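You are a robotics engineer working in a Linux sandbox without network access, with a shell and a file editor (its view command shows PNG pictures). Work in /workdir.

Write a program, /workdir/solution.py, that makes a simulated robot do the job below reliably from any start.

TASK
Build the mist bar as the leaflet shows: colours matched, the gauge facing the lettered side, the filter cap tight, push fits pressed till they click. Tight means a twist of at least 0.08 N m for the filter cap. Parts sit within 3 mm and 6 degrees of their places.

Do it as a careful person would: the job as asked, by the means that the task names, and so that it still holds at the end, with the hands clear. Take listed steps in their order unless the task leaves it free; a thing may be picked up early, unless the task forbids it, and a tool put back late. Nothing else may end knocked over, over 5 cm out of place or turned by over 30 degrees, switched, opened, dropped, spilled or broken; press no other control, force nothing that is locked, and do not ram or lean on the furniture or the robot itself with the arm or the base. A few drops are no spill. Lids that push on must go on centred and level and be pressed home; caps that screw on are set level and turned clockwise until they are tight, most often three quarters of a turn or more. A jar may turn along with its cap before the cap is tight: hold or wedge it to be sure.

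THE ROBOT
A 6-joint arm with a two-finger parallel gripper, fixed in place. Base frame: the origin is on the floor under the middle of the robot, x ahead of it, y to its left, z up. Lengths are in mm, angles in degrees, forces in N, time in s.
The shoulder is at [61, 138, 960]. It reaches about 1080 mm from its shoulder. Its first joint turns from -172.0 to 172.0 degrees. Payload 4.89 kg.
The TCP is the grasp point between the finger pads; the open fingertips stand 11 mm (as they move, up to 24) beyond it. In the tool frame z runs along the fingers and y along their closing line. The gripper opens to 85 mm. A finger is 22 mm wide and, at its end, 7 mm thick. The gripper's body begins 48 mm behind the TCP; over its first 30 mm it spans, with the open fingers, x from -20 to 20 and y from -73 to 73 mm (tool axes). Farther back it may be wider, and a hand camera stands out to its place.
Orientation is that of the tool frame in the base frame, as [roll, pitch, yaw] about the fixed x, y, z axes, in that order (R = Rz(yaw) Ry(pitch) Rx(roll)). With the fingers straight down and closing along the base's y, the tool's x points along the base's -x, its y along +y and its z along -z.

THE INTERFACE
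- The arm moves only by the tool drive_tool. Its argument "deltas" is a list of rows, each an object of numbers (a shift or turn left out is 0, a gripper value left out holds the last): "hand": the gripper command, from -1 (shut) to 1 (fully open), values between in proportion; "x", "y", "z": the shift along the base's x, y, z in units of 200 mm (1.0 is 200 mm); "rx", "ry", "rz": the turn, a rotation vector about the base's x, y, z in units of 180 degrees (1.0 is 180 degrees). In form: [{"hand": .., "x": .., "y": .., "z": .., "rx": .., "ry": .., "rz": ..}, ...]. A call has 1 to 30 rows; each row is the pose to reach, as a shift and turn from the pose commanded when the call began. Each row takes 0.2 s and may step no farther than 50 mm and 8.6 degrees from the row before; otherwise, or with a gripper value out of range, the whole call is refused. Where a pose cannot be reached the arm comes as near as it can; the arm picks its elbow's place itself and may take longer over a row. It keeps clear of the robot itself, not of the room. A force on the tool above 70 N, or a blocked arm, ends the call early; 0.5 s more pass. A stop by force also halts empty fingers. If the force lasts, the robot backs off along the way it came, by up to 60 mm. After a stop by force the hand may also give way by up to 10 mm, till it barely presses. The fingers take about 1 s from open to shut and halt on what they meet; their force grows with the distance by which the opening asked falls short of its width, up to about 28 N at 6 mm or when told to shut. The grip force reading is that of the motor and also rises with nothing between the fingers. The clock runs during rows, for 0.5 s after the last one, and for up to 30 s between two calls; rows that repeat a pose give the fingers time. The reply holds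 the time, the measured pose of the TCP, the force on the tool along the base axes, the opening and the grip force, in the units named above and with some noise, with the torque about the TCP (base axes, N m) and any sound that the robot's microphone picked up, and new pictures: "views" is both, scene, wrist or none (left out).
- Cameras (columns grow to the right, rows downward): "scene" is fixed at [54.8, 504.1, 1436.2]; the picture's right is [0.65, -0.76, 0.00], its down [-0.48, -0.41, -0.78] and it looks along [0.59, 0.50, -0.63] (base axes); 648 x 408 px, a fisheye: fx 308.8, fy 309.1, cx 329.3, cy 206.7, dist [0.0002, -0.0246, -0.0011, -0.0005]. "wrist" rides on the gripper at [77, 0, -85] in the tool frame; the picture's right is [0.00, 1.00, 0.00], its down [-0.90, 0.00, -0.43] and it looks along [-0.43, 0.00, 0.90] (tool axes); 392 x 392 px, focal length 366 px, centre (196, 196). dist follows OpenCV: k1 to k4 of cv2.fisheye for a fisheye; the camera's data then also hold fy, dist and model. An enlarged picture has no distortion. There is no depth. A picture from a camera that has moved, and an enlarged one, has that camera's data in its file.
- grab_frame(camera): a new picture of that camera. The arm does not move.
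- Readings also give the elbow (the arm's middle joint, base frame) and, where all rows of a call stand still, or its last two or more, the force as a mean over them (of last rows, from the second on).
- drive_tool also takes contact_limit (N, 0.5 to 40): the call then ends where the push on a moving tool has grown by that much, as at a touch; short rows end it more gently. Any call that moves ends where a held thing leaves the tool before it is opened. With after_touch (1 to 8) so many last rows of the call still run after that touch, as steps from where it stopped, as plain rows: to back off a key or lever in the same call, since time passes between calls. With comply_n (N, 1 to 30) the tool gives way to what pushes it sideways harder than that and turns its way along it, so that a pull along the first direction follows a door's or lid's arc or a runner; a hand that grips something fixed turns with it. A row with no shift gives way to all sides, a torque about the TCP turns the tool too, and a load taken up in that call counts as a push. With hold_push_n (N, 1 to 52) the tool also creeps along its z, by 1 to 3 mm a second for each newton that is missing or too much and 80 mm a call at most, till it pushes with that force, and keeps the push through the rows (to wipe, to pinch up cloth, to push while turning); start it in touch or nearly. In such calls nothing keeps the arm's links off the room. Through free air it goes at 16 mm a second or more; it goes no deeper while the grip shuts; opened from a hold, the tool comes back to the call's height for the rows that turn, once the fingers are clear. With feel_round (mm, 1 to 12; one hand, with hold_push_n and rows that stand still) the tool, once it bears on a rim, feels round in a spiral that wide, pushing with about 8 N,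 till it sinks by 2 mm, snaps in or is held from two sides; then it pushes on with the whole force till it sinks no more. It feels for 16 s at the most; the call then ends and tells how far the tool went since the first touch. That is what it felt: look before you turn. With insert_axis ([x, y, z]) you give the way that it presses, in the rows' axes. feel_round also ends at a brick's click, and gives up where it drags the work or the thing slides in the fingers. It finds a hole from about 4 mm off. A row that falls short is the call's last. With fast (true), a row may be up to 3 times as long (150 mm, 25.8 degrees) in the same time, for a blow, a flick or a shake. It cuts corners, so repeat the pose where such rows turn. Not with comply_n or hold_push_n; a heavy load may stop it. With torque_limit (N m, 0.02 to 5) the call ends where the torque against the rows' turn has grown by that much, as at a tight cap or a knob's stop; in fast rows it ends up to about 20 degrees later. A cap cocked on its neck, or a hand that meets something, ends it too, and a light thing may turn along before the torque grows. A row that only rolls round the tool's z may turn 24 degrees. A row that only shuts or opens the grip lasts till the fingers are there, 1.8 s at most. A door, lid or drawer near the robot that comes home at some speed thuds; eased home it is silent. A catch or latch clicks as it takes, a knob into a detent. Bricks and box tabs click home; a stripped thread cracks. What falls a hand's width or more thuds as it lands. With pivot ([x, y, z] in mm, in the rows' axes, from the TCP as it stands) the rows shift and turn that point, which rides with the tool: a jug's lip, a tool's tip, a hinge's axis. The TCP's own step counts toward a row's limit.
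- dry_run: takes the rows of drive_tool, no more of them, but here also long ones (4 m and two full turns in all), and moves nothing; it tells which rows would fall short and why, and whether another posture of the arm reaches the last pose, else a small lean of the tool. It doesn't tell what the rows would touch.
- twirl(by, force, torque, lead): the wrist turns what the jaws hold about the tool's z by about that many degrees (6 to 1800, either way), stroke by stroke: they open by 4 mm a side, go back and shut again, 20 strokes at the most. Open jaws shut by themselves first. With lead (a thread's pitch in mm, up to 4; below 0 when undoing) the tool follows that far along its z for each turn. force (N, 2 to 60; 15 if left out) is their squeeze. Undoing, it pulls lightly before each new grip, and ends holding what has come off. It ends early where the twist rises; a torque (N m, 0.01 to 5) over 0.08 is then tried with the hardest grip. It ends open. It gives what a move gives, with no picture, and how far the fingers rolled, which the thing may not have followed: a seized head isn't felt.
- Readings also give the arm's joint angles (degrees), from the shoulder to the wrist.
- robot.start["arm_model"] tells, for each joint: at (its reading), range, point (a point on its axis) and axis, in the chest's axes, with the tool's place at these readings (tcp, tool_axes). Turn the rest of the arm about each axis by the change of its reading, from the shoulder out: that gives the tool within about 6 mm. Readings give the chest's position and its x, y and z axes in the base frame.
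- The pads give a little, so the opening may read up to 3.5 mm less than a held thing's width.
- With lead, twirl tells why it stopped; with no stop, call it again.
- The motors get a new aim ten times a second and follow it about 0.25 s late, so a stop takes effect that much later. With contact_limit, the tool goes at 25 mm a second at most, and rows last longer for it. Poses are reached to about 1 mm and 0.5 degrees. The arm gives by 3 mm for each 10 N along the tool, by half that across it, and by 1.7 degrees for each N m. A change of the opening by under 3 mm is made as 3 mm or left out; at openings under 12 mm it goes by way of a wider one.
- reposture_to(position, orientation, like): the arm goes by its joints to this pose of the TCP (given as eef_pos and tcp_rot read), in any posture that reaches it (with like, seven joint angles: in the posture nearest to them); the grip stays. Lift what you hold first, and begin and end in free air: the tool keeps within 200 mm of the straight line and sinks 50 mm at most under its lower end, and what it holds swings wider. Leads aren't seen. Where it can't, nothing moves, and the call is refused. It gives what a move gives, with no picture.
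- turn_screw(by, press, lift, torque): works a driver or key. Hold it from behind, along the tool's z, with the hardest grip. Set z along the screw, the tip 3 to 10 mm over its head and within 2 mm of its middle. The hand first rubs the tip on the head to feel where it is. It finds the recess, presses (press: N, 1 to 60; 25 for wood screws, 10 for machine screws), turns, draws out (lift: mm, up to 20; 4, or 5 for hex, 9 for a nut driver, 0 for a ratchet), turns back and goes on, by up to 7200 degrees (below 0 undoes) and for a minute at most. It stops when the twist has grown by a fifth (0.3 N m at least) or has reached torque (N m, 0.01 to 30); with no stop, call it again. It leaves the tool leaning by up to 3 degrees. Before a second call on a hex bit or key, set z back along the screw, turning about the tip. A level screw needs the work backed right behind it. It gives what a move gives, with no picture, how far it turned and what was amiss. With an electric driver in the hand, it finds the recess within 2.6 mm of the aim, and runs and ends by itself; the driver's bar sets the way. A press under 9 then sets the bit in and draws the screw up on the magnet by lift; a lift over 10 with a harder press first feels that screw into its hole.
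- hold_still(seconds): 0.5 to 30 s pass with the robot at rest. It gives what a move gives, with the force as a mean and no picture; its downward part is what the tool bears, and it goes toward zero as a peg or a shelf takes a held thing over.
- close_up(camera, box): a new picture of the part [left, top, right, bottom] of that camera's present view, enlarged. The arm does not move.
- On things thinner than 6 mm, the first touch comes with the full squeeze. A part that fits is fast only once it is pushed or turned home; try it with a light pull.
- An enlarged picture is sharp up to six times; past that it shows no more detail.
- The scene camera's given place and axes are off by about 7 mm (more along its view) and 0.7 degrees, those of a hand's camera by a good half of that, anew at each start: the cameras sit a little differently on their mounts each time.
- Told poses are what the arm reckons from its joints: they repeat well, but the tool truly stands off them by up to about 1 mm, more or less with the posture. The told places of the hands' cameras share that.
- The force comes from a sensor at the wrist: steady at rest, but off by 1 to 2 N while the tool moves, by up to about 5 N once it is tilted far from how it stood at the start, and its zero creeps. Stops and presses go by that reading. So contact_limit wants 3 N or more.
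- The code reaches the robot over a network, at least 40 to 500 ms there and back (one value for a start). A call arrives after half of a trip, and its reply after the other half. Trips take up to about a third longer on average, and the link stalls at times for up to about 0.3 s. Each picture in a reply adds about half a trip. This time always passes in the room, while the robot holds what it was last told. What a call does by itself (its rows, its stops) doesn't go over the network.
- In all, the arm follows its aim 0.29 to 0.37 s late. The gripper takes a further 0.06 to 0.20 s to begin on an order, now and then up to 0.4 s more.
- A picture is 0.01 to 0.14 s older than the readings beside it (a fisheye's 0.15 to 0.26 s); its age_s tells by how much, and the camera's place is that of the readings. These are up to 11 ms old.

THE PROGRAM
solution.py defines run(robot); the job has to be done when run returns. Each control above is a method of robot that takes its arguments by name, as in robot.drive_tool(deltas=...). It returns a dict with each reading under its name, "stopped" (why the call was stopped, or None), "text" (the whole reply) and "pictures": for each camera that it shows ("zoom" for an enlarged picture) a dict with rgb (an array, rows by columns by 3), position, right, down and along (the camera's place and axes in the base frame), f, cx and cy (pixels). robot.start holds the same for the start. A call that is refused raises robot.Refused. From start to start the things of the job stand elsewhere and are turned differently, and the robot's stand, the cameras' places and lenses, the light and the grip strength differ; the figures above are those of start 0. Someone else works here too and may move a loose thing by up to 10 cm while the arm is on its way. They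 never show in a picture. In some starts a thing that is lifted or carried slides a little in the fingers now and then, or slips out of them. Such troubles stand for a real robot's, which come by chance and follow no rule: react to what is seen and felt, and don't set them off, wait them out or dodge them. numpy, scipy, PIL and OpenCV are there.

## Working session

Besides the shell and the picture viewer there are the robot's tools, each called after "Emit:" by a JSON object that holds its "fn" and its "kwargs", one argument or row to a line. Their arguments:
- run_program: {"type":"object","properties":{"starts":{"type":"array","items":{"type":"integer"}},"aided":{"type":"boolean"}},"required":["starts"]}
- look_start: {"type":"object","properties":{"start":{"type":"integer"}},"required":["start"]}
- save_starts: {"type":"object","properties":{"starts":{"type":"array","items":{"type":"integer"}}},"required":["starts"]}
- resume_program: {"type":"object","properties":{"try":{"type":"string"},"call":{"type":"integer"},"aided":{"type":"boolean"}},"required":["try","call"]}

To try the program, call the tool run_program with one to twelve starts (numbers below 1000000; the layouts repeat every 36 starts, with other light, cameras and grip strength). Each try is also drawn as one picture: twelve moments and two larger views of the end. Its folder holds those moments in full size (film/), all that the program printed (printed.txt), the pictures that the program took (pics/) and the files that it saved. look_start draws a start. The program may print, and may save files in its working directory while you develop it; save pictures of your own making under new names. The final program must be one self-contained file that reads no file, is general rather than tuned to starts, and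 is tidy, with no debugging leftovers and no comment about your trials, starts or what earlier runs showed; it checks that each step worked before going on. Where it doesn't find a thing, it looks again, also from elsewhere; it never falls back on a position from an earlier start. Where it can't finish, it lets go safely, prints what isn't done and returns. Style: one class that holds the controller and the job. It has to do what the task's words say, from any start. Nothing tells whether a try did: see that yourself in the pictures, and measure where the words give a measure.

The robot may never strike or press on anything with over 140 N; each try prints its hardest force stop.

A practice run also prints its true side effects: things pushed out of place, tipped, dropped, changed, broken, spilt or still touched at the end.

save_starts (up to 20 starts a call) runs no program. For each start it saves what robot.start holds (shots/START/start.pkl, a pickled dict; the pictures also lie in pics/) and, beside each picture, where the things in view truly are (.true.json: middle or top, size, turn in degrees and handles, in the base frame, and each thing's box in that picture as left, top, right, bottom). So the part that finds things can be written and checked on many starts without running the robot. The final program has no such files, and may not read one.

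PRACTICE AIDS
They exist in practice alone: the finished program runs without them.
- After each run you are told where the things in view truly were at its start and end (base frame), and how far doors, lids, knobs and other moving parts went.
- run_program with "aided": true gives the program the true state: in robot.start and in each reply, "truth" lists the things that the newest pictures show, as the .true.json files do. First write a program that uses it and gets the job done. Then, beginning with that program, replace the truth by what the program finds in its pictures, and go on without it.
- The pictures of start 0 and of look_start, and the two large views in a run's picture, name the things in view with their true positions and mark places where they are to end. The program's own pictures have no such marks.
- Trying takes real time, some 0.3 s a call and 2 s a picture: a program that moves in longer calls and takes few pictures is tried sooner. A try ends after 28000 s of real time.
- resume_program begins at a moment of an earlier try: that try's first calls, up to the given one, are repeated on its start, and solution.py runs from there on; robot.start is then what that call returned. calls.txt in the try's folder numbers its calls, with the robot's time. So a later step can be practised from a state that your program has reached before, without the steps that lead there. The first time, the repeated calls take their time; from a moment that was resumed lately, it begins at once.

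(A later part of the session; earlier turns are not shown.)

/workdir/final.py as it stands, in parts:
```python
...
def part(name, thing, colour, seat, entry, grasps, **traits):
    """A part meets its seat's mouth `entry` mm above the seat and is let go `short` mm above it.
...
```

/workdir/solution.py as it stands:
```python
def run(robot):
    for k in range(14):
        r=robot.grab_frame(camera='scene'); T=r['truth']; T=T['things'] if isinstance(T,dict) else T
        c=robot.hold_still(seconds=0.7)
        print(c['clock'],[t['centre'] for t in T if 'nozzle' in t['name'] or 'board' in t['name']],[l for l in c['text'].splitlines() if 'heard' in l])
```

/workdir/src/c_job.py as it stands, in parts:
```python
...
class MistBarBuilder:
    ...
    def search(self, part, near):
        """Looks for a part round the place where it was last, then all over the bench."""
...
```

Emit:
{"fn": "resume_program", "kwargs": {
  "try": "015_start187",
  "call": 100,
  "aided": true
}}

```text
start 187: the program ran to its end; ended at 320 s after 28 calls; force stops 0; side effects: mister filter is still touched; picture: runs/018_start187/film.png
truly, at the start (base frame, mm): mist bar manifold middle [635.0, 621.0, 760.0], turned -44.0 degrees; filter cartridge middle [524.0, 486.0, 728.0], turned 136.0 degrees; riser pipe middle [870.0, 398.0, 739.0], turned -161.0 degrees; riser pipe middle [818.0, 407.0, 763.0], turned -44.0 degrees; mist nozzle middle [753.0, 297.0, 741.0], turned -86.0 degrees; riser pipe middle [861.0, 365.0, 769.0], turned -44.0 degrees; filter cap middle [387.0, 826.0, 747.0], turned -113.0 degrees; valve wheel middle [694.0, 700.0, 743.0], turned -105.0 degrees; pressure gauge middle [532.0, 811.0, 741.0], turned 82.0 degrees
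truly, at the end (base frame, mm): mist bar manifold middle [635.0, 621.0, 760.0], turned -44.0 degrees; filter cartridge middle [549.0, 705.0, 803.0], turned -170.0 degrees; riser pipe middle [818.0, 407.0, 763.0], turned -44.0 degrees; mist nozzle middle [753.0, 297.0, 741.0], turned -86.0 degrees; riser pipe middle [861.0, 365.0, 769.0], turned -44.0 degrees; valve wheel middle [694.0, 700.0, 743.0], turned -105.0 degrees; pressure gauge middle [532.0, 811.0, 741.0], turned 82.0 degrees; mist bar board middle [646.0, 624.0, 732.0], turned -44.0 degrees; dish garden board middle [759.0, 724.0, 478.0], turned -45.0 degrees; mist bar leaflet middle [935.0, 909.0, 853.0], turned -58.0 degrees
302.2 [[753.0, 297.0, 741.0], [484.0, 505.0, 729.0], [646.0, 624.0, 732.0], [759.0, 724.0, 478.0]] []
303.6 [[753.0, 297.0, 741.0], [484.0, 505.0, 729.0], [646.0, 624.0, 732.0], [759.0, 724.0, 478.0]] []
305.0 [[753.0, 297.0, 741.0], [484.0, 505.0, 729.0], [646.0, 624.0, 732.0], [759.0, 724.0, 478.0]] []
306.4 [[753.0, 297.0, 741.0], [484.0, 505.0, 729.0], [646.0, 624.0, 732.0], [759.0, 724.0, 478.0]] []
307.8 [[753.0, 297.0, 741.0], [484.0, 505.0, 729.0], [646.0, 624.0, 732.0], [759.0, 724.0, 478.0]] []
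309.2 [[753.0, 297.0, 741.0], [484.0, 505.0, 729.0], [646.0, 624.0, 732.0], [759.0, 724.0, 478.0]] []
310.6 [[753.0, 297.0, 741.0], [484.0, 505.0, 729.0], [646.0, 624.0, 732.0], [759.0, 724.0, 478.0]] []
312.0 [[753.0, 297.0, 741.0], [484.0, 505.0, 729.0], [646.0, 624.0, 732.0], [759.0, 724.0, 478.0]] []
313.4 [[753.0, 297.0, 741.0], [484.0, 505.0, 729.0], [646.0, 624.0, 732.0], [759.0, 724.0, 478.0]] []
314.8 [[753.0, 297.0, 741.0], [484.0, 505.0, 729.0], [646.0, 624.0, 732.0], [759.0, 724.0, 478.0]] []
316.2 [[753.0, 297.0, 741.0], [484.0, 505.0, 729.0], [646.0, 624.0, 732.0], [759.0, 724.0, 478.0]] []
317.6 [[753.0, 297.0, 741.0], [484.0, 505.0, 729.0], [646.0, 624.0, 732.0], [759.0, 724.0, 478.0]] []
319.0 [[753.0, 297.0, 741.0], [484.0, 505.0, 729.0], [646.0, 624.0, 732.0], [759.0, 724.0, 478.0]] []
320.4 [[753.0, 297.0, 741.0], [484.0, 505.0, 729.0], [646.0, 624.0, 732.0], [759.0, 724.0, 478.0]] []
```

```bash
cd /workdir && cat > st.py <<'E'
# st.py RUNPREFIX : statistics of a batch
import sys,glob,re,numpy as np,collections
Q=collections.defaultdict(list); SN=collections.defaultdict(list)
for f in sorted(glob.glob('runs/%s_*/log.txt'%sys.argv[1])):
    L=open(f).read().splitlines(); ev=[]; t=None; part=None; fmax=0; cnt=collections.Counter()
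    for l in L:
        w=l.split()
        m=re.search(r'\] plan (.*?) (tilt|None)',l)
        if m: part=m.group(1); tl=l.split('tilt ')[-1].split(' cost')[0]; cnt['plan']+=1; sp=part.split()[0][0]+part.split()[-1][:3]
        m=re.search(r'fit#(\d+) (\w+) .* q([\d.]+) shown (\d+) d (\[.*?\]) rot (\[.*?\])',l)
        if m:
            k,who,q,d,r=int(m.group(1)),m.group(2),float(m.group(3)),np.array(eval(m.group(5))),np.array(eval(m.group(6)))
            if who=='measure_held' and w[0]==t: continue
            t=w[0]; Q[who].append(q)
            if who=='measure_held' and (q<0.62 or np.linalg.norm(d)>2.5 or abs(r).max()>3.5): ev.append('held#%d %s %s q%.2f d%.1f r%.0f'%(k,sp,tl,q,np.linalg.norm(d),abs(r).max()))
            if who=='pick' and q<0.7: ev.append('pick#%d %s q%.2f'%(k,sp,q))
        if 'nudge' in l: fmax=max(fmax,eval(l.split("'F', ")[1][:-1])[2])
        if '] insert' in l: SN[part.split()[-1]].append(round(fmax)); fmax=0
        if 'went since' in l: ev.append('feel '+sp)
        if 'left the tool' in l: ev.append('SLIP@%s %s'%(w[0],sp))
        if 'thud' in l: ev.append('thud@'+w[0])
        if 'out of reach' in l: ev.append('reach@'+w[0])
        if re.search(r'\] (search|find_manifold|has_room False)',l) or re.search(r'\] (insert|pick|lay_down|tighten|seen_at_seat).* False',l): ev.append(w[0]+' '+w[2]+' '+w[-1])
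    print(f[9:17].strip('/'),L[-1].split()[0],L[-1].split()[-1],'plans',cnt['plan'],'|','; '.join(ev[:int(sys.argv[2]) if len(sys.argv)>2 else 12]))
for k,v in Q.items(): print(k,np.percentile(v,[0,5,15,50,95]).round(2))
for k,v in SN.items(): print(k,sorted(v))
E
python st.py 015 | cut -c1-700
```

```text
start180 656.1 79 plans 5 | pick#10 fcap q0.63; held#25 rris 37>51 w15 q0.54 d1.1 r5; 586.0 seen_at_seat False; 653.6 search False
start181 1374.2 150 plans 19 | pick#10 fcap q0.66; SLIP@556.4 rris; 578.8 seen_at_seat False; pick#40 bris q0.56; held#41 bris 70>20 w15 q0.51 d1.8 r2; pick#87 bris q0.68; held#88 bris 37>52 w15 q0.53 d1.3 r0; 795.6 seen_at_seat False; pick#138 bris q0.66; held#139 bris 0>0 w15 q0.61 d0.8 r0; 853.7 seen_at_seat False; pick#144 bris q0.69
start182 1070.0 121 plans 14 | held#37 bris 15>14 w15 q0.50 d2.3 r3; held#84 bris 15>14 w15 q0.59 d0.4 r0; 686.0 seen_at_seat False; 735.2 search True
start183 281.4 74 plans 0 | 
start184 1040.2 109 plans 13 | pick#10 fcap q0.67; pick#16 vwhe q0.01; 476.0 pick False; 495.2 search True; held#56 bnoz 30>60 w19 q0.81 d2.7 r2; feel bnoz; held#65 ggau 0>0 w18 q0.66 d0.6 r5; feel ggau
start185 1139.5 111 plans 13 | held#53 bnoz 0>0 w19 q0.32 d2.3 r7; 914.4 has_room False; pick#99 bnoz q0.29; 930.8 pick False; 952.0 search True; held#107 ggau 57>45 w40 q0.75 d3.5 r6; feel ggau
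start186 1773.5 163 plans 25 | held#17 vwhe 0>0 w37 q0.49 d0.8 r3; held#82 bris 14>14 w15 q0.54 d2.5 r4; SLIP@981.7 bnoz; 1001.5 seen_at_seat False; 1022.9 search True; held#159 ggau 29>59 w40 q0.85 d3.3 r2; held#162 ggau 0>0 w18 q0.20 d1.0 r1; feel ggau; 1243.8 seen_at_seat False; held#214 ggau 0>0 w18 q0.54 d1.7 r2; 1292.3 seen_at_seat False; pick#264 ggau q0.61
start187 939.6 104 plans 10 | thud@304.8; thud@306.2; pick#36 bris q0.39; 697.0 pick False; 715.6 search True; feel bris; pick#49 ynoz q0.02; 851.3 pick False; 937.1 search False
start190 1272.2 137 plans 16 | SLIP@298.1 fcar; 317.3 seen_at_seat False; pick#8 fcar q0.48; 328.3 pick False; 348.9 search True; pick#21 vwhe q0.53; held#22 vwhe 15>14 w37 q0.85 d0.7 r4; SLIP@614.2 rris; 617.9 lay_down False; 659.3 search True; feel rris; held#43 bris 14>14 w15 q0.55 d2.8 r5
start198 147.8 25] plans 0 | 
start202 978.6 109 plans 12 | pick#10 fcap q0.59; feel rnoz
start210 1417.0 138 plans 15 | SLIP@705.9 yris; 729.1 seen_at_seat False; 751.7 search True; 916.5 search True; feel rnoz; feel bnoz; held#69 ggau 15>15 w18 q0.55 d1.5 r10; 1291.7 has_room False; held#116 ggau 15>15 w18 q0.58 d1.1 r8; 1328.0 seen_at_seat False
find_bench [0.46 0.46 0.47 0.5  0.59]
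calibrate [0.72 0.75 0.81 0.85 0.89]
get_bearings [0.46 0.48 0.5  0.6  0.66]
pick [0.01 0.56 0.69 0.86 0.95]
measure_held [0.2  0.51 0.58 0.78 0.92]
track_manifold [0.52 0.64 0.69 0.8  0.9 ]
seen_at_seat [0.07 0.16 0.59 0.69 0.83]
cartridge [0, 0, 0, 0, 0, 0, 0, 0, 0, 1]
cap [0, 0, 0, 0, 0, 0, 0, 0, 0, 0]
wheel [21, 21, 21, 22, 23, 23, 23, 23, 24, 25]
riser [0, 10, 12, 12, 13, 14, 14, 15, 15, 15, 15, 15, 15, 15, 16, 16, 16, 16, 17, 17, 17, 17, 17, 17, 17, 18, 18, 20, 24, 26, 29, 30, 31, 31, 31, 32, 32, 32, 33]
nozzle [11, 11, 12, 12, 12, 12, 12, 12, 12, 12, 13, 13, 13, 13, 14, 14, 14, 14, 14, 14, 14, 14]
gauge [0, 0, 0, 0, 0, 0, 0, 1, 2, 5, 10, 10, 10, 16, 17, 18, 18, 18, 19, 20, 22]
```

```bash
cd /workdir && wc -l src/*.py && cat mk.sh
```

```text
  321 src/a_base.py
  147 src/b2_plan.py
  406 src/b_vision.py
  506 src/c_job.py
   33 src/dev_data.py
   69 src/dev_log.py
 1482 total
cd /workdir; cat src/a_base.py src/b_vision.py src/b2_plan.py src/c_job.py > final.py; cat final.py src/dev_log.py > solution.py; [ -n "$1" ] && echo "RESUME=$1" >> solution.py; python -m py_compile solution.py; wc -l final.py
```

```bash
cd /workdir && cat src/a_base.py
```

```text
"""Builds the mist bar with the wrist camera and the force sensor.

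The manifold is found by its coloured rings, which also calibrate the camera.  Loose parts are found by
colour and measured by fitting their outlines.  Grasps are chosen against a height map of the bench; a part
that cannot go to its seat in one grasp is first laid down in a better way.  Lengths are mm, angles degrees.
"""
from itertools import compress, product
from types import SimpleNamespace as Record

import cv2
import numpy as np
from scipy.spatial.transform import Rotation

UP = np.array([0.0, 0.0, 1.0])


# ---------------------------------------------------------------- poses (4 x 4 matrices, also in stacks)

def unit(v):
    return v / np.maximum(np.linalg.norm(v, axis=-1, keepdims=True), 1e-9)


def pose(position=(0, 0, 0), axes=np.eye(3)):
    T = np.eye(4)
    T[:3, :3], T[:3, 3] = axes, position
    return T


def shift(x=0.0, y=0.0, z=0.0):
    return pose((x, y, z))


def turn(x=0.0, y=0.0, z=0.0):
    return pose(axes=Rotation.from_rotvec([x, y, z], degrees=True).as_matrix())


def apply(T, points):
    return points @ np.swapaxes(T[..., :3, :3], -1, -2) + (T[:3, 3] if T.ndim == 2 else T[..., None, :3, 3])


def inverse(T):
    return np.linalg.inv(T)


def rotation_between(A, B):
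    return Rotation.from_matrix(B[:3, :3] @ A[:3, :3].T).as_rotvec(degrees=True)


def angle(u, v):
    return np.degrees(np.arccos(np.clip((u * v).sum(-1), -1, 1)))


def length(v):
    return np.linalg.norm(v, axis=-1)


# ---------------------------------------------------------------- the robot

SHOULDER = np.array([60.0, 0.0, 960.0])
UPPER_ARM, FOREARM, WRIST_OFFSET, WRIST_LINK, HAND = 425.0, 392.0, 134.0, 100.0, 242.0
JOINT_LOW = np.array([-165, -90, 10, -60, 22, -169])
JOINT_HIGH = np.array([165, 105, 150, 267, 158, 169])
DOWN = turn(x=180)
CAMERA = pose((77, 0, -85), np.array([[0, -0.903, -0.43], [1, 0, 0], [0, -0.43, 0.903]]))
FULL_GAP, PAD_HALF_WIDTH = 85.0, 11.0


def azimuth(point):
    return np.degrees(np.arctan2(point[1] - SHOULDER[1], point[0] - SHOULDER[0]))


def polar(bearing, radius, z):
    return apply(turn(z=bearing), np.array([radius, 0, z])) + SHOULDER * (1, 1, 0)


def arm(T):
    """Joint angles (nan beyond reach) and points along the wrist and forearm, for the tool poses T."""
    x, z = T[..., :3, 0], T[..., :3, 2]
    wrist = T[..., :3, 3] - HAND * z
    w = wrist - SHOULDER
    with np.errstate(invalid='ignore'):
        q1 = np.arctan2(w[..., 1], w[..., 0]) - np.arcsin(WRIST_OFFSET / length(w[..., :2]))
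        out = np.stack([np.cos(q1), np.sin(q1), 0 * q1], -1)
        side = np.cross(UP, out)
        pitch = np.arctan2(-(z * out).sum(-1), -z[..., 2])
        link = np.cos(pitch)[..., None] * out - np.sin(pitch)[..., None] * UP
        end = w - WRIST_LINK * link - WRIST_OFFSET * side
        q3 = np.arccos((length(end) ** 2 - UPPER_ARM ** 2 - FOREARM ** 2) / (2 * UPPER_ARM * FOREARM))
        q2 = (np.arctan2((end * out).sum(-1), end[..., 2])
              - np.arctan2(FOREARM * np.sin(q3), UPPER_ARM + FOREARM * np.cos(q3)))
        q5 = np.arccos(np.clip((z * side).sum(-1), -1, 1))
        q6 = np.arctan2(-(x * np.cross(z, link)).sum(-1), -(x * link).sum(-1))
    points = [wrist, wrist - WRIST_LINK * link, SHOULDER + end + WRIST_OFFSET / 2 * side, SHOULDER + end]
    return np.degrees(np.stack([q1, q2, q3, q2 + q3 - pitch, q5, q6], -1)), np.stack(points, -2)


def reachable(T):
    q = arm(T)[0]
    return ((q > JOINT_LOW) & (q < JOINT_HIGH)).all(-1)


def wrist_angles(T):
    """The angles that make up a tool orientation; blending them keeps the wrist inside its range."""
    T = T.copy()
    while np.isnan(arm(T)[0]).any():
        T[:3, 3] -= 5 * unit(T[:3, 3] - SHOULDER)
    q = arm(T)[0]
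    return np.array([q[0], q[1] + q[2] - q[3], q[4], q[5]])


def wrist_orientation(a):
    return turn(z=a[0]) @ turn(y=a[1]) @ turn(x=90 - a[2]) @ turn(z=180 - a[3]) @ DOWN


def straight(start, goal, step):
    """Poses along the line from start to goal, `step` mm or 8 degrees apart at most."""
    way, spin = goal[:3, 3] - start[:3, 3], rotation_between(start, goal)
    count = int(max(length(way) / step, length(spin) / 8)) + 1
    return [pose(start[:3, 3] + way * t, turn(*spin * t)[:3, :3] @ start[:3, :3])
            for t in np.arange(1, count + 1) / count]


def swing(start, goal, z, step):
    """Poses from above start to above goal at the height z, round the base and drawn in where they are too far."""
    ends = [np.r_[azimuth(T[:3, 3]), length((T[:3, 3] - SHOULDER)[:2]), wrist_angles(T)] for T in (start, goal)]
    count = int(max(1.1 * length(goal[:2, 3] - start[:2, 3]) / step, abs(ends[1] - ends[0])[2:].sum() / 9)) + 2
    path = []
    for bearing, radius, *angles in np.linspace(*ends, count):
        T = shift(*polar(bearing, radius, z)) @ wrist_orientation(angles)
        while not arm(T)[0][2] > JOINT_LOW[2] and radius > 400:
            radius -= 3
            T[:3, 3] = polar(bearing, radius, z)
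        path.append(T)


def fingertip(gap):
    """How far the fingertips stand beyond the TCP."""
    return 24 - 57 * (1 - np.sqrt(1 - ((gap / 2 - 6) / 57) ** 2))


def hand_boxes(gap):
    """Boxes (x, y and z ranges) that hold the hand in the tool frame; the first six are the fingers."""
    tip, y = fingertip(gap), gap / 2
    halves = [((-11, 11), (y, y + 7.5), (tip - 38, tip)),
              ((-9, 9), (y + 7.5, y + 13), (tip - 45, tip - 6)),
              ((-12, 12), (y + 7.5, y + 22), (tip - 50, tip - 35)),
              ((-14, 14), (0, y + 33), (-66, tip - 42)),
              ((-22, 22), (0, y + 15), (-66, tip - 38)),
              ((-24, 24), (0, max(70, y + 33)), (-100, -52))]
    boxes = [(x, (s * y0, s * y1), z) for x, (y0, y1), z in halves for s in (1, -1)]
    return boxes + [((-47, 47), (-47, 47), (-HAND, -76)), ((40, 104), (-22, 22), (-120, -77)),
                    ((-68, -40), (-24, 24), (-138, -82))]


def hand_points(gap):
    points = []
    for number, box in enumerate(hand_boxes(gap)):
        step = 4 if number < 4 else 10 if number < 12 else 16
        ticks = [np.linspace(a, b, int(abs(b - a) / step) + 2) for a, b in box]
        grid = np.stack(np.meshgrid(*ticks, indexing='ij'), -1)
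        shell = np.ones(grid.shape[:3], bool)
        shell[1:-1, 1:-1, 1:-1] = False
        points.append(grid[shell])
    return np.concatenate(points).astype(np.float32)


# ---------------------------------------------------------------- shapes of the things

def round_section(radius=lambda t: 1.0, count=72):
    t = np.linspace(0, 2 * np.pi, count, endpoint=False)
    return np.stack([radius(t) * np.cos(t), radius(t) * np.sin(t)], -1)


def box_section(a, b, step=3.0):
    corners = np.array([(a, -b), (a, b), (-a, b), (-a, -b), (a, -b)], float)
    return np.concatenate([np.linspace(p, q, int(length(q - p) / step), endpoint=False)
                           for p, q in zip(corners, corners[1:])])


def solid(profile, section=round_section(), frame=np.eye(4)):
    """A body swept from a section.  Profile rows are (scale, height, material of the band that follows)."""
    scale, height = np.array([row[:2] for row in profile], float).T
    count = len(section)
    rings = apply(frame, np.dstack([scale[:, None, None] * section, np.repeat(height[:, None], count, 1)]))
    ahead = np.roll(rings, -1, 1)
    normals = unit(np.cross(ahead[:-1] - rings[1:], ahead[1:] - rings[:-1]))
    edges, skin, bands = [], [], []
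    for i, (_, _, material) in enumerate(profile[:-1]):
        rise, rim = rings[i + 1] - rings[i], ahead[i] - rings[i]
        pieces = int(length(rise).max() / 1.5) + 1
        rows = [rings[i] + rise * (k + 0.5) / pieces for k in range(pieces)]
        skin += rows + [rings[i]]
        if abs(height[i + 1] - height[i]) > 0.3:
            bands.append((rings[i:i + 2].reshape(-1, 3), material))
            edges += [(row, unit(rise), normals[i], np.roll(normals[i], 1, 0), np.zeros(count, bool),
                       length(rise) / pieces) for row in rows]
        if i:
            edges.append((rings[i] + rim / 2, unit(rim), normals[i - 1], normals[i],
                          np.full(count, material != profile[i - 1][2]), length(rim)))
    return Record(edges=edges, skin=skin, bands=bands, frame=frame, scale=scale,
                  height=height + 1e-6 * np.arange(len(height)),
                  bearings=np.arctan2(section[:, 1], section[:, 0]), radii=length(section))


def shape(*solids):
    """Joins solids.  Each edge sample has a tangent, the normals on its two sides and its share of length."""
    points, tangents, left, right, seam, span = map(np.concatenate, zip(*[e for s in solids for e in s.edges]))
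    centre = (points.min(0) + points.max(0)) / 2
    return Record(solids=solids, points=points, tangents=tangents, left=left, right=right, seam=seam, span=span,
                  skin=np.concatenate([row for s in solids for row in s.skin]), centre=centre,
                  bands=[band for s in solids for band in s.bands], radius=length(points - centre).max())


def end_over_end(thing):
    return shift(*thing.centre) @ turn(y=180) @ shift(*-thing.centre)


def block(a, b, low, high, frame=np.eye(4), step=3.0):
    return solid([(0, low, 'side'), (1, low, 'side'), (1, high, 'top'), (0, high, 'top')],
                 box_section(a, b, step), frame)


def painted_ring(x, radius, height):
    return solid([(radius + 1, height, 'top'), (radius, height, 'paint'), (0, height, 'paint')], frame=shift(x=x))


def riser_shape(size):
    return shape(solid([(0, 0, 'brass'), (3.5, 0, 'brass'), (5, 2, 'brass'), (5, 14, 'body'), (7.5, 14, 'body'),
                        (7.5, size - 9, 'body'), (4, size - 9, 'brass'), (4, size - 2, 'brass'),
                        (2.7, size, 'brass'), (0, size, 'brass')]))


HEXAGON = round_section(lambda t: 1 / np.cos(t % (np.pi / 3) - np.pi / 6))
NOZZLE = shape(solid([(0, 0, 'hole'), (4.3, 0, 'body'), (9.5, 0, 'body'), (9.5, 16, 'body'), (6, 21, 'body'),
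                      (4.5, 21, 'brass'), (3.5, 26, 'brass'), (0, 26, 'brass')]))
CARTRIDGE = shape(solid([(0, 0, 'body'), (6.6, 0, 'body'), (8, 2, 'body'), (8, 42, 'body'), (6.6, 44, 'body'),
                         (0, 44, 'body')]))
CAP = shape(solid([(0, 0, 'hole'), (12.5, 0, 'body'), (18.2, 0, 'body'), (18.2, 25, 'body'), (15.2, 30.5, 'top'),
                   (0, 30.5, 'top')]))
WHEEL = shape(solid([(0, 0, 'body'), (8, 0, 'body'), (8, 10.6, 'body'), (0, 10.6, 'body')]),
              solid([(0, 10.5, 'body'), (17, 10.5, 'body'), (18.46, 12, 'body'), (18.46, 21, 'body'),
                     (17, 22.5, 'body'), (0, 22.5, 'body')], round_section(lambda t: 1 - 0.0563 * np.cos(8 * t), 96)),
              solid([(6, 22.5, 'body'), (4.9, 22.5, 'brass'), (3.9, 23.5, 'brass'), (0, 23.5, 'brass')]))
DIAL = shift(z=43)
GAUGE = shape(solid([(0, 0, 'brass'), (3.8, 0, 'brass'), (5, 2, 'brass'), (5, 14, 'brass'), (0, 14, 'brass')]),
              solid([(0, 13.7, 'brass'), (6.93, 13.7, 'brass'), (6.93, 25, 'brass'), (0, 25, 'brass')], HEXAGON,
                    turn(z=30)),
              solid([(0, -9.1, 'body'), (18.7, -9.1, 'body'), (20, -7.9, 'body'), (20, 7.9, 'body'), (18.7, 9.1, 'body'),
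                     (0, 9.1, 'body')], frame=DIAL @ turn(x=90)))

# The manifold's frame lies in its top face; x runs from the filter to the gauge and the lettering faces -y.
MANIFOLD_HEIGHT, BOARD_THICKNESS = 38.0, 12.0
FILTER_X, VALVE_X, GAUGE_X, NECK_TOP = -125, -75, 125, 8.0
RINGS = {'red': -25, 'yellow': 25, 'blue': 75}
RISER_SIZES = {'red': 51, 'yellow': 63, 'blue': 75}
RING_MARKS = [painted_ring(x, 13.8, 0.35) for x in RINGS.values()]
FITTINGS = [solid([(12, 0, 'brass'), (12, NECK_TOP, 'brass'), (8.6, NECK_TOP, 'hole'), (0, NECK_TOP, 'hole')],
                  frame=shift(x=FILTER_X)),
            solid([(7.8, 0, 'brass'), (7.8, 7, 'brass'), (0, 7, 'brass')], HEXAGON, shift(x=VALVE_X) @ turn(z=30)),
            solid([(4, 7, 'brass'), (4, 17, 'brass'), (3, 18, 'brass'), (0, 18, 'brass')], frame=shift(x=VALVE_X))]
RING_ROW = shape(*RING_MARKS)
MANIFOLD_TOP = shape(*RING_MARKS, *FITTINGS, painted_ring(GAUGE_X, 5.4, 0),
                     solid([(1.01, -0.2, 'side'), (1, -0.2, 'top'), (0.99, -0.2, 'top')], box_section(149.7, 22.8)))
MANIFOLD = shape(*FITTINGS, block(150, 23, -32, 0), block(155, 40, -MANIFOLD_HEIGHT, -32),
                 solid([(5, 0, 'brass'), (5, 16, 'brass'), (0, 16, 'brass')], frame=shift(-150, 0, -15) @ turn(y=-90)))

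# The board's frame lies in its top face, with y away from the robot.  Holders are (x, y, half width, height).
BOARD_HALF = (390, 160)
BOARD = shape(block(*BOARD_HALF, -BOARD_THICKNESS, 0, step=6.0))
HOLDERS = [(215, -35, 12, 12), (275, -35, 12, 12), (335, -35, 12, 12), (-260, -32, 12, 12), (-215, -112, 15, 12),
           (0, 125, 15, 6)]


# ---------------------------------------------------------------- the parts, in the leaflet's order

LEANS = (0, 15, 30, 38, 45, 52, 60, 75, 90, 110, 135, 180)


def grip(width, low, high, across=0.0, frame=np.eye(4), leans=LEANS):
    """Grasps that close along the frame's y on a patch: from low to high on its z, and `across` to each side."""
    x, z = np.meshgrid(np.arange(-across, across + 0.1), np.arange(low, high + 0.1))
    patch, tip, grasps = np.column_stack([x.ravel(), 0 * x.ravel(), z.ravel()]), fingertip(width), []
    for lean, side in product(leans, (1, -1)):
        T = turn(y=side * lean) @ DOWN
        corners = apply(T, np.array([(PAD_HALF_WIDTH, 0, tip), (-PAD_HALF_WIDTH, 0, tip)]))
        for beyond, lowest in product((4, 5.5, 7, 11, 15), np.linspace(low - 16, high - 3, 9)):
            G = shift(-side * beyond - side * (side * corners[:, 0]).min(), 0, lowest - corners[:, 2].min()) @ T
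            points = apply(inverse(G), patch)
            inside = np.min([PAD_HALF_WIDTH - abs(points[:, 0]), tip - points[:, 2], points[:, 2] - tip + 34], 0)
            if inside.max() > 2.7:
                touch = patch[inside > 0]
                grasps.append(Record(pose=frame @ G, width=width, middle=apply(frame, touch.mean(0)), rough=False,
                                     cost=6 / inside.max() + 12 / (1 + length(np.ptp(touch, axis=0)))))
    return grasps


def part(name, thing, colour, seat, entry, grasps, **traits):
    """A part meets its seat's mouth `entry` mm above the seat and is let go `short` mm above it.

    It looks alike after each `step` of spin; `looks` and `phases` are the spins that the search for it tries.
    """
    for grasp in grasps:
        grasp.cost += length(grasp.middle - thing.centre) / 25
    usual = dict(joint='push', short=0, step=15, stands=True, reversible=False, looks=(0,), phases=(0,))
    return Record(name=name, shape=thing, colour=colour, seat=seat, entry=entry, grasps=grasps, **usual | traits)


PARTS = {each.name: each for each in [
    part('filter cartridge', CARTRIDGE, 'grey', shift(x=FILTER_X, z=-20), 28, grip(16, 2, 42),
         joint='drop', short=13, reversible=True),
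    part('filter cap', CAP, 'grey', shift(x=FILTER_X, z=0.8), 23, grip(36, 1, 25), joint='screw', short=5.8),
    part('valve wheel', WHEEL, 'green', shift(x=VALVE_X, z=7.8) @ turn(z=22.5), 10.2, grip(37, 12, 21, 3),
         step=45, phases=(0, 15, 30)),
    *[part(f'{colour} riser', riser_shape(size), colour, shift(x=RINGS[colour], z=-14), 14, grip(15, 14, size - 9),
           stands=False) for colour, size in RISER_SIZES.items()],
    *[part(f'{colour} nozzle', NOZZLE, colour, shift(x=RINGS[colour], z=size - 23), 9, grip(19, 0, 16))
      for colour, size in RISER_SIZES.items()],
    part('gauge', GAUGE, 'grey', shift(x=GAUGE_X, z=-14), 14,
         [grasp for spin in (0, 180) for grasp in grip(18, -12, 12, 12, DIAL @ turn(z=spin), LEANS[:6])
          + grip(40, -1, 1, 8, DIAL @ turn(z=spin + 90))], step=360, stands=False, looks=(90, 0))]}
```

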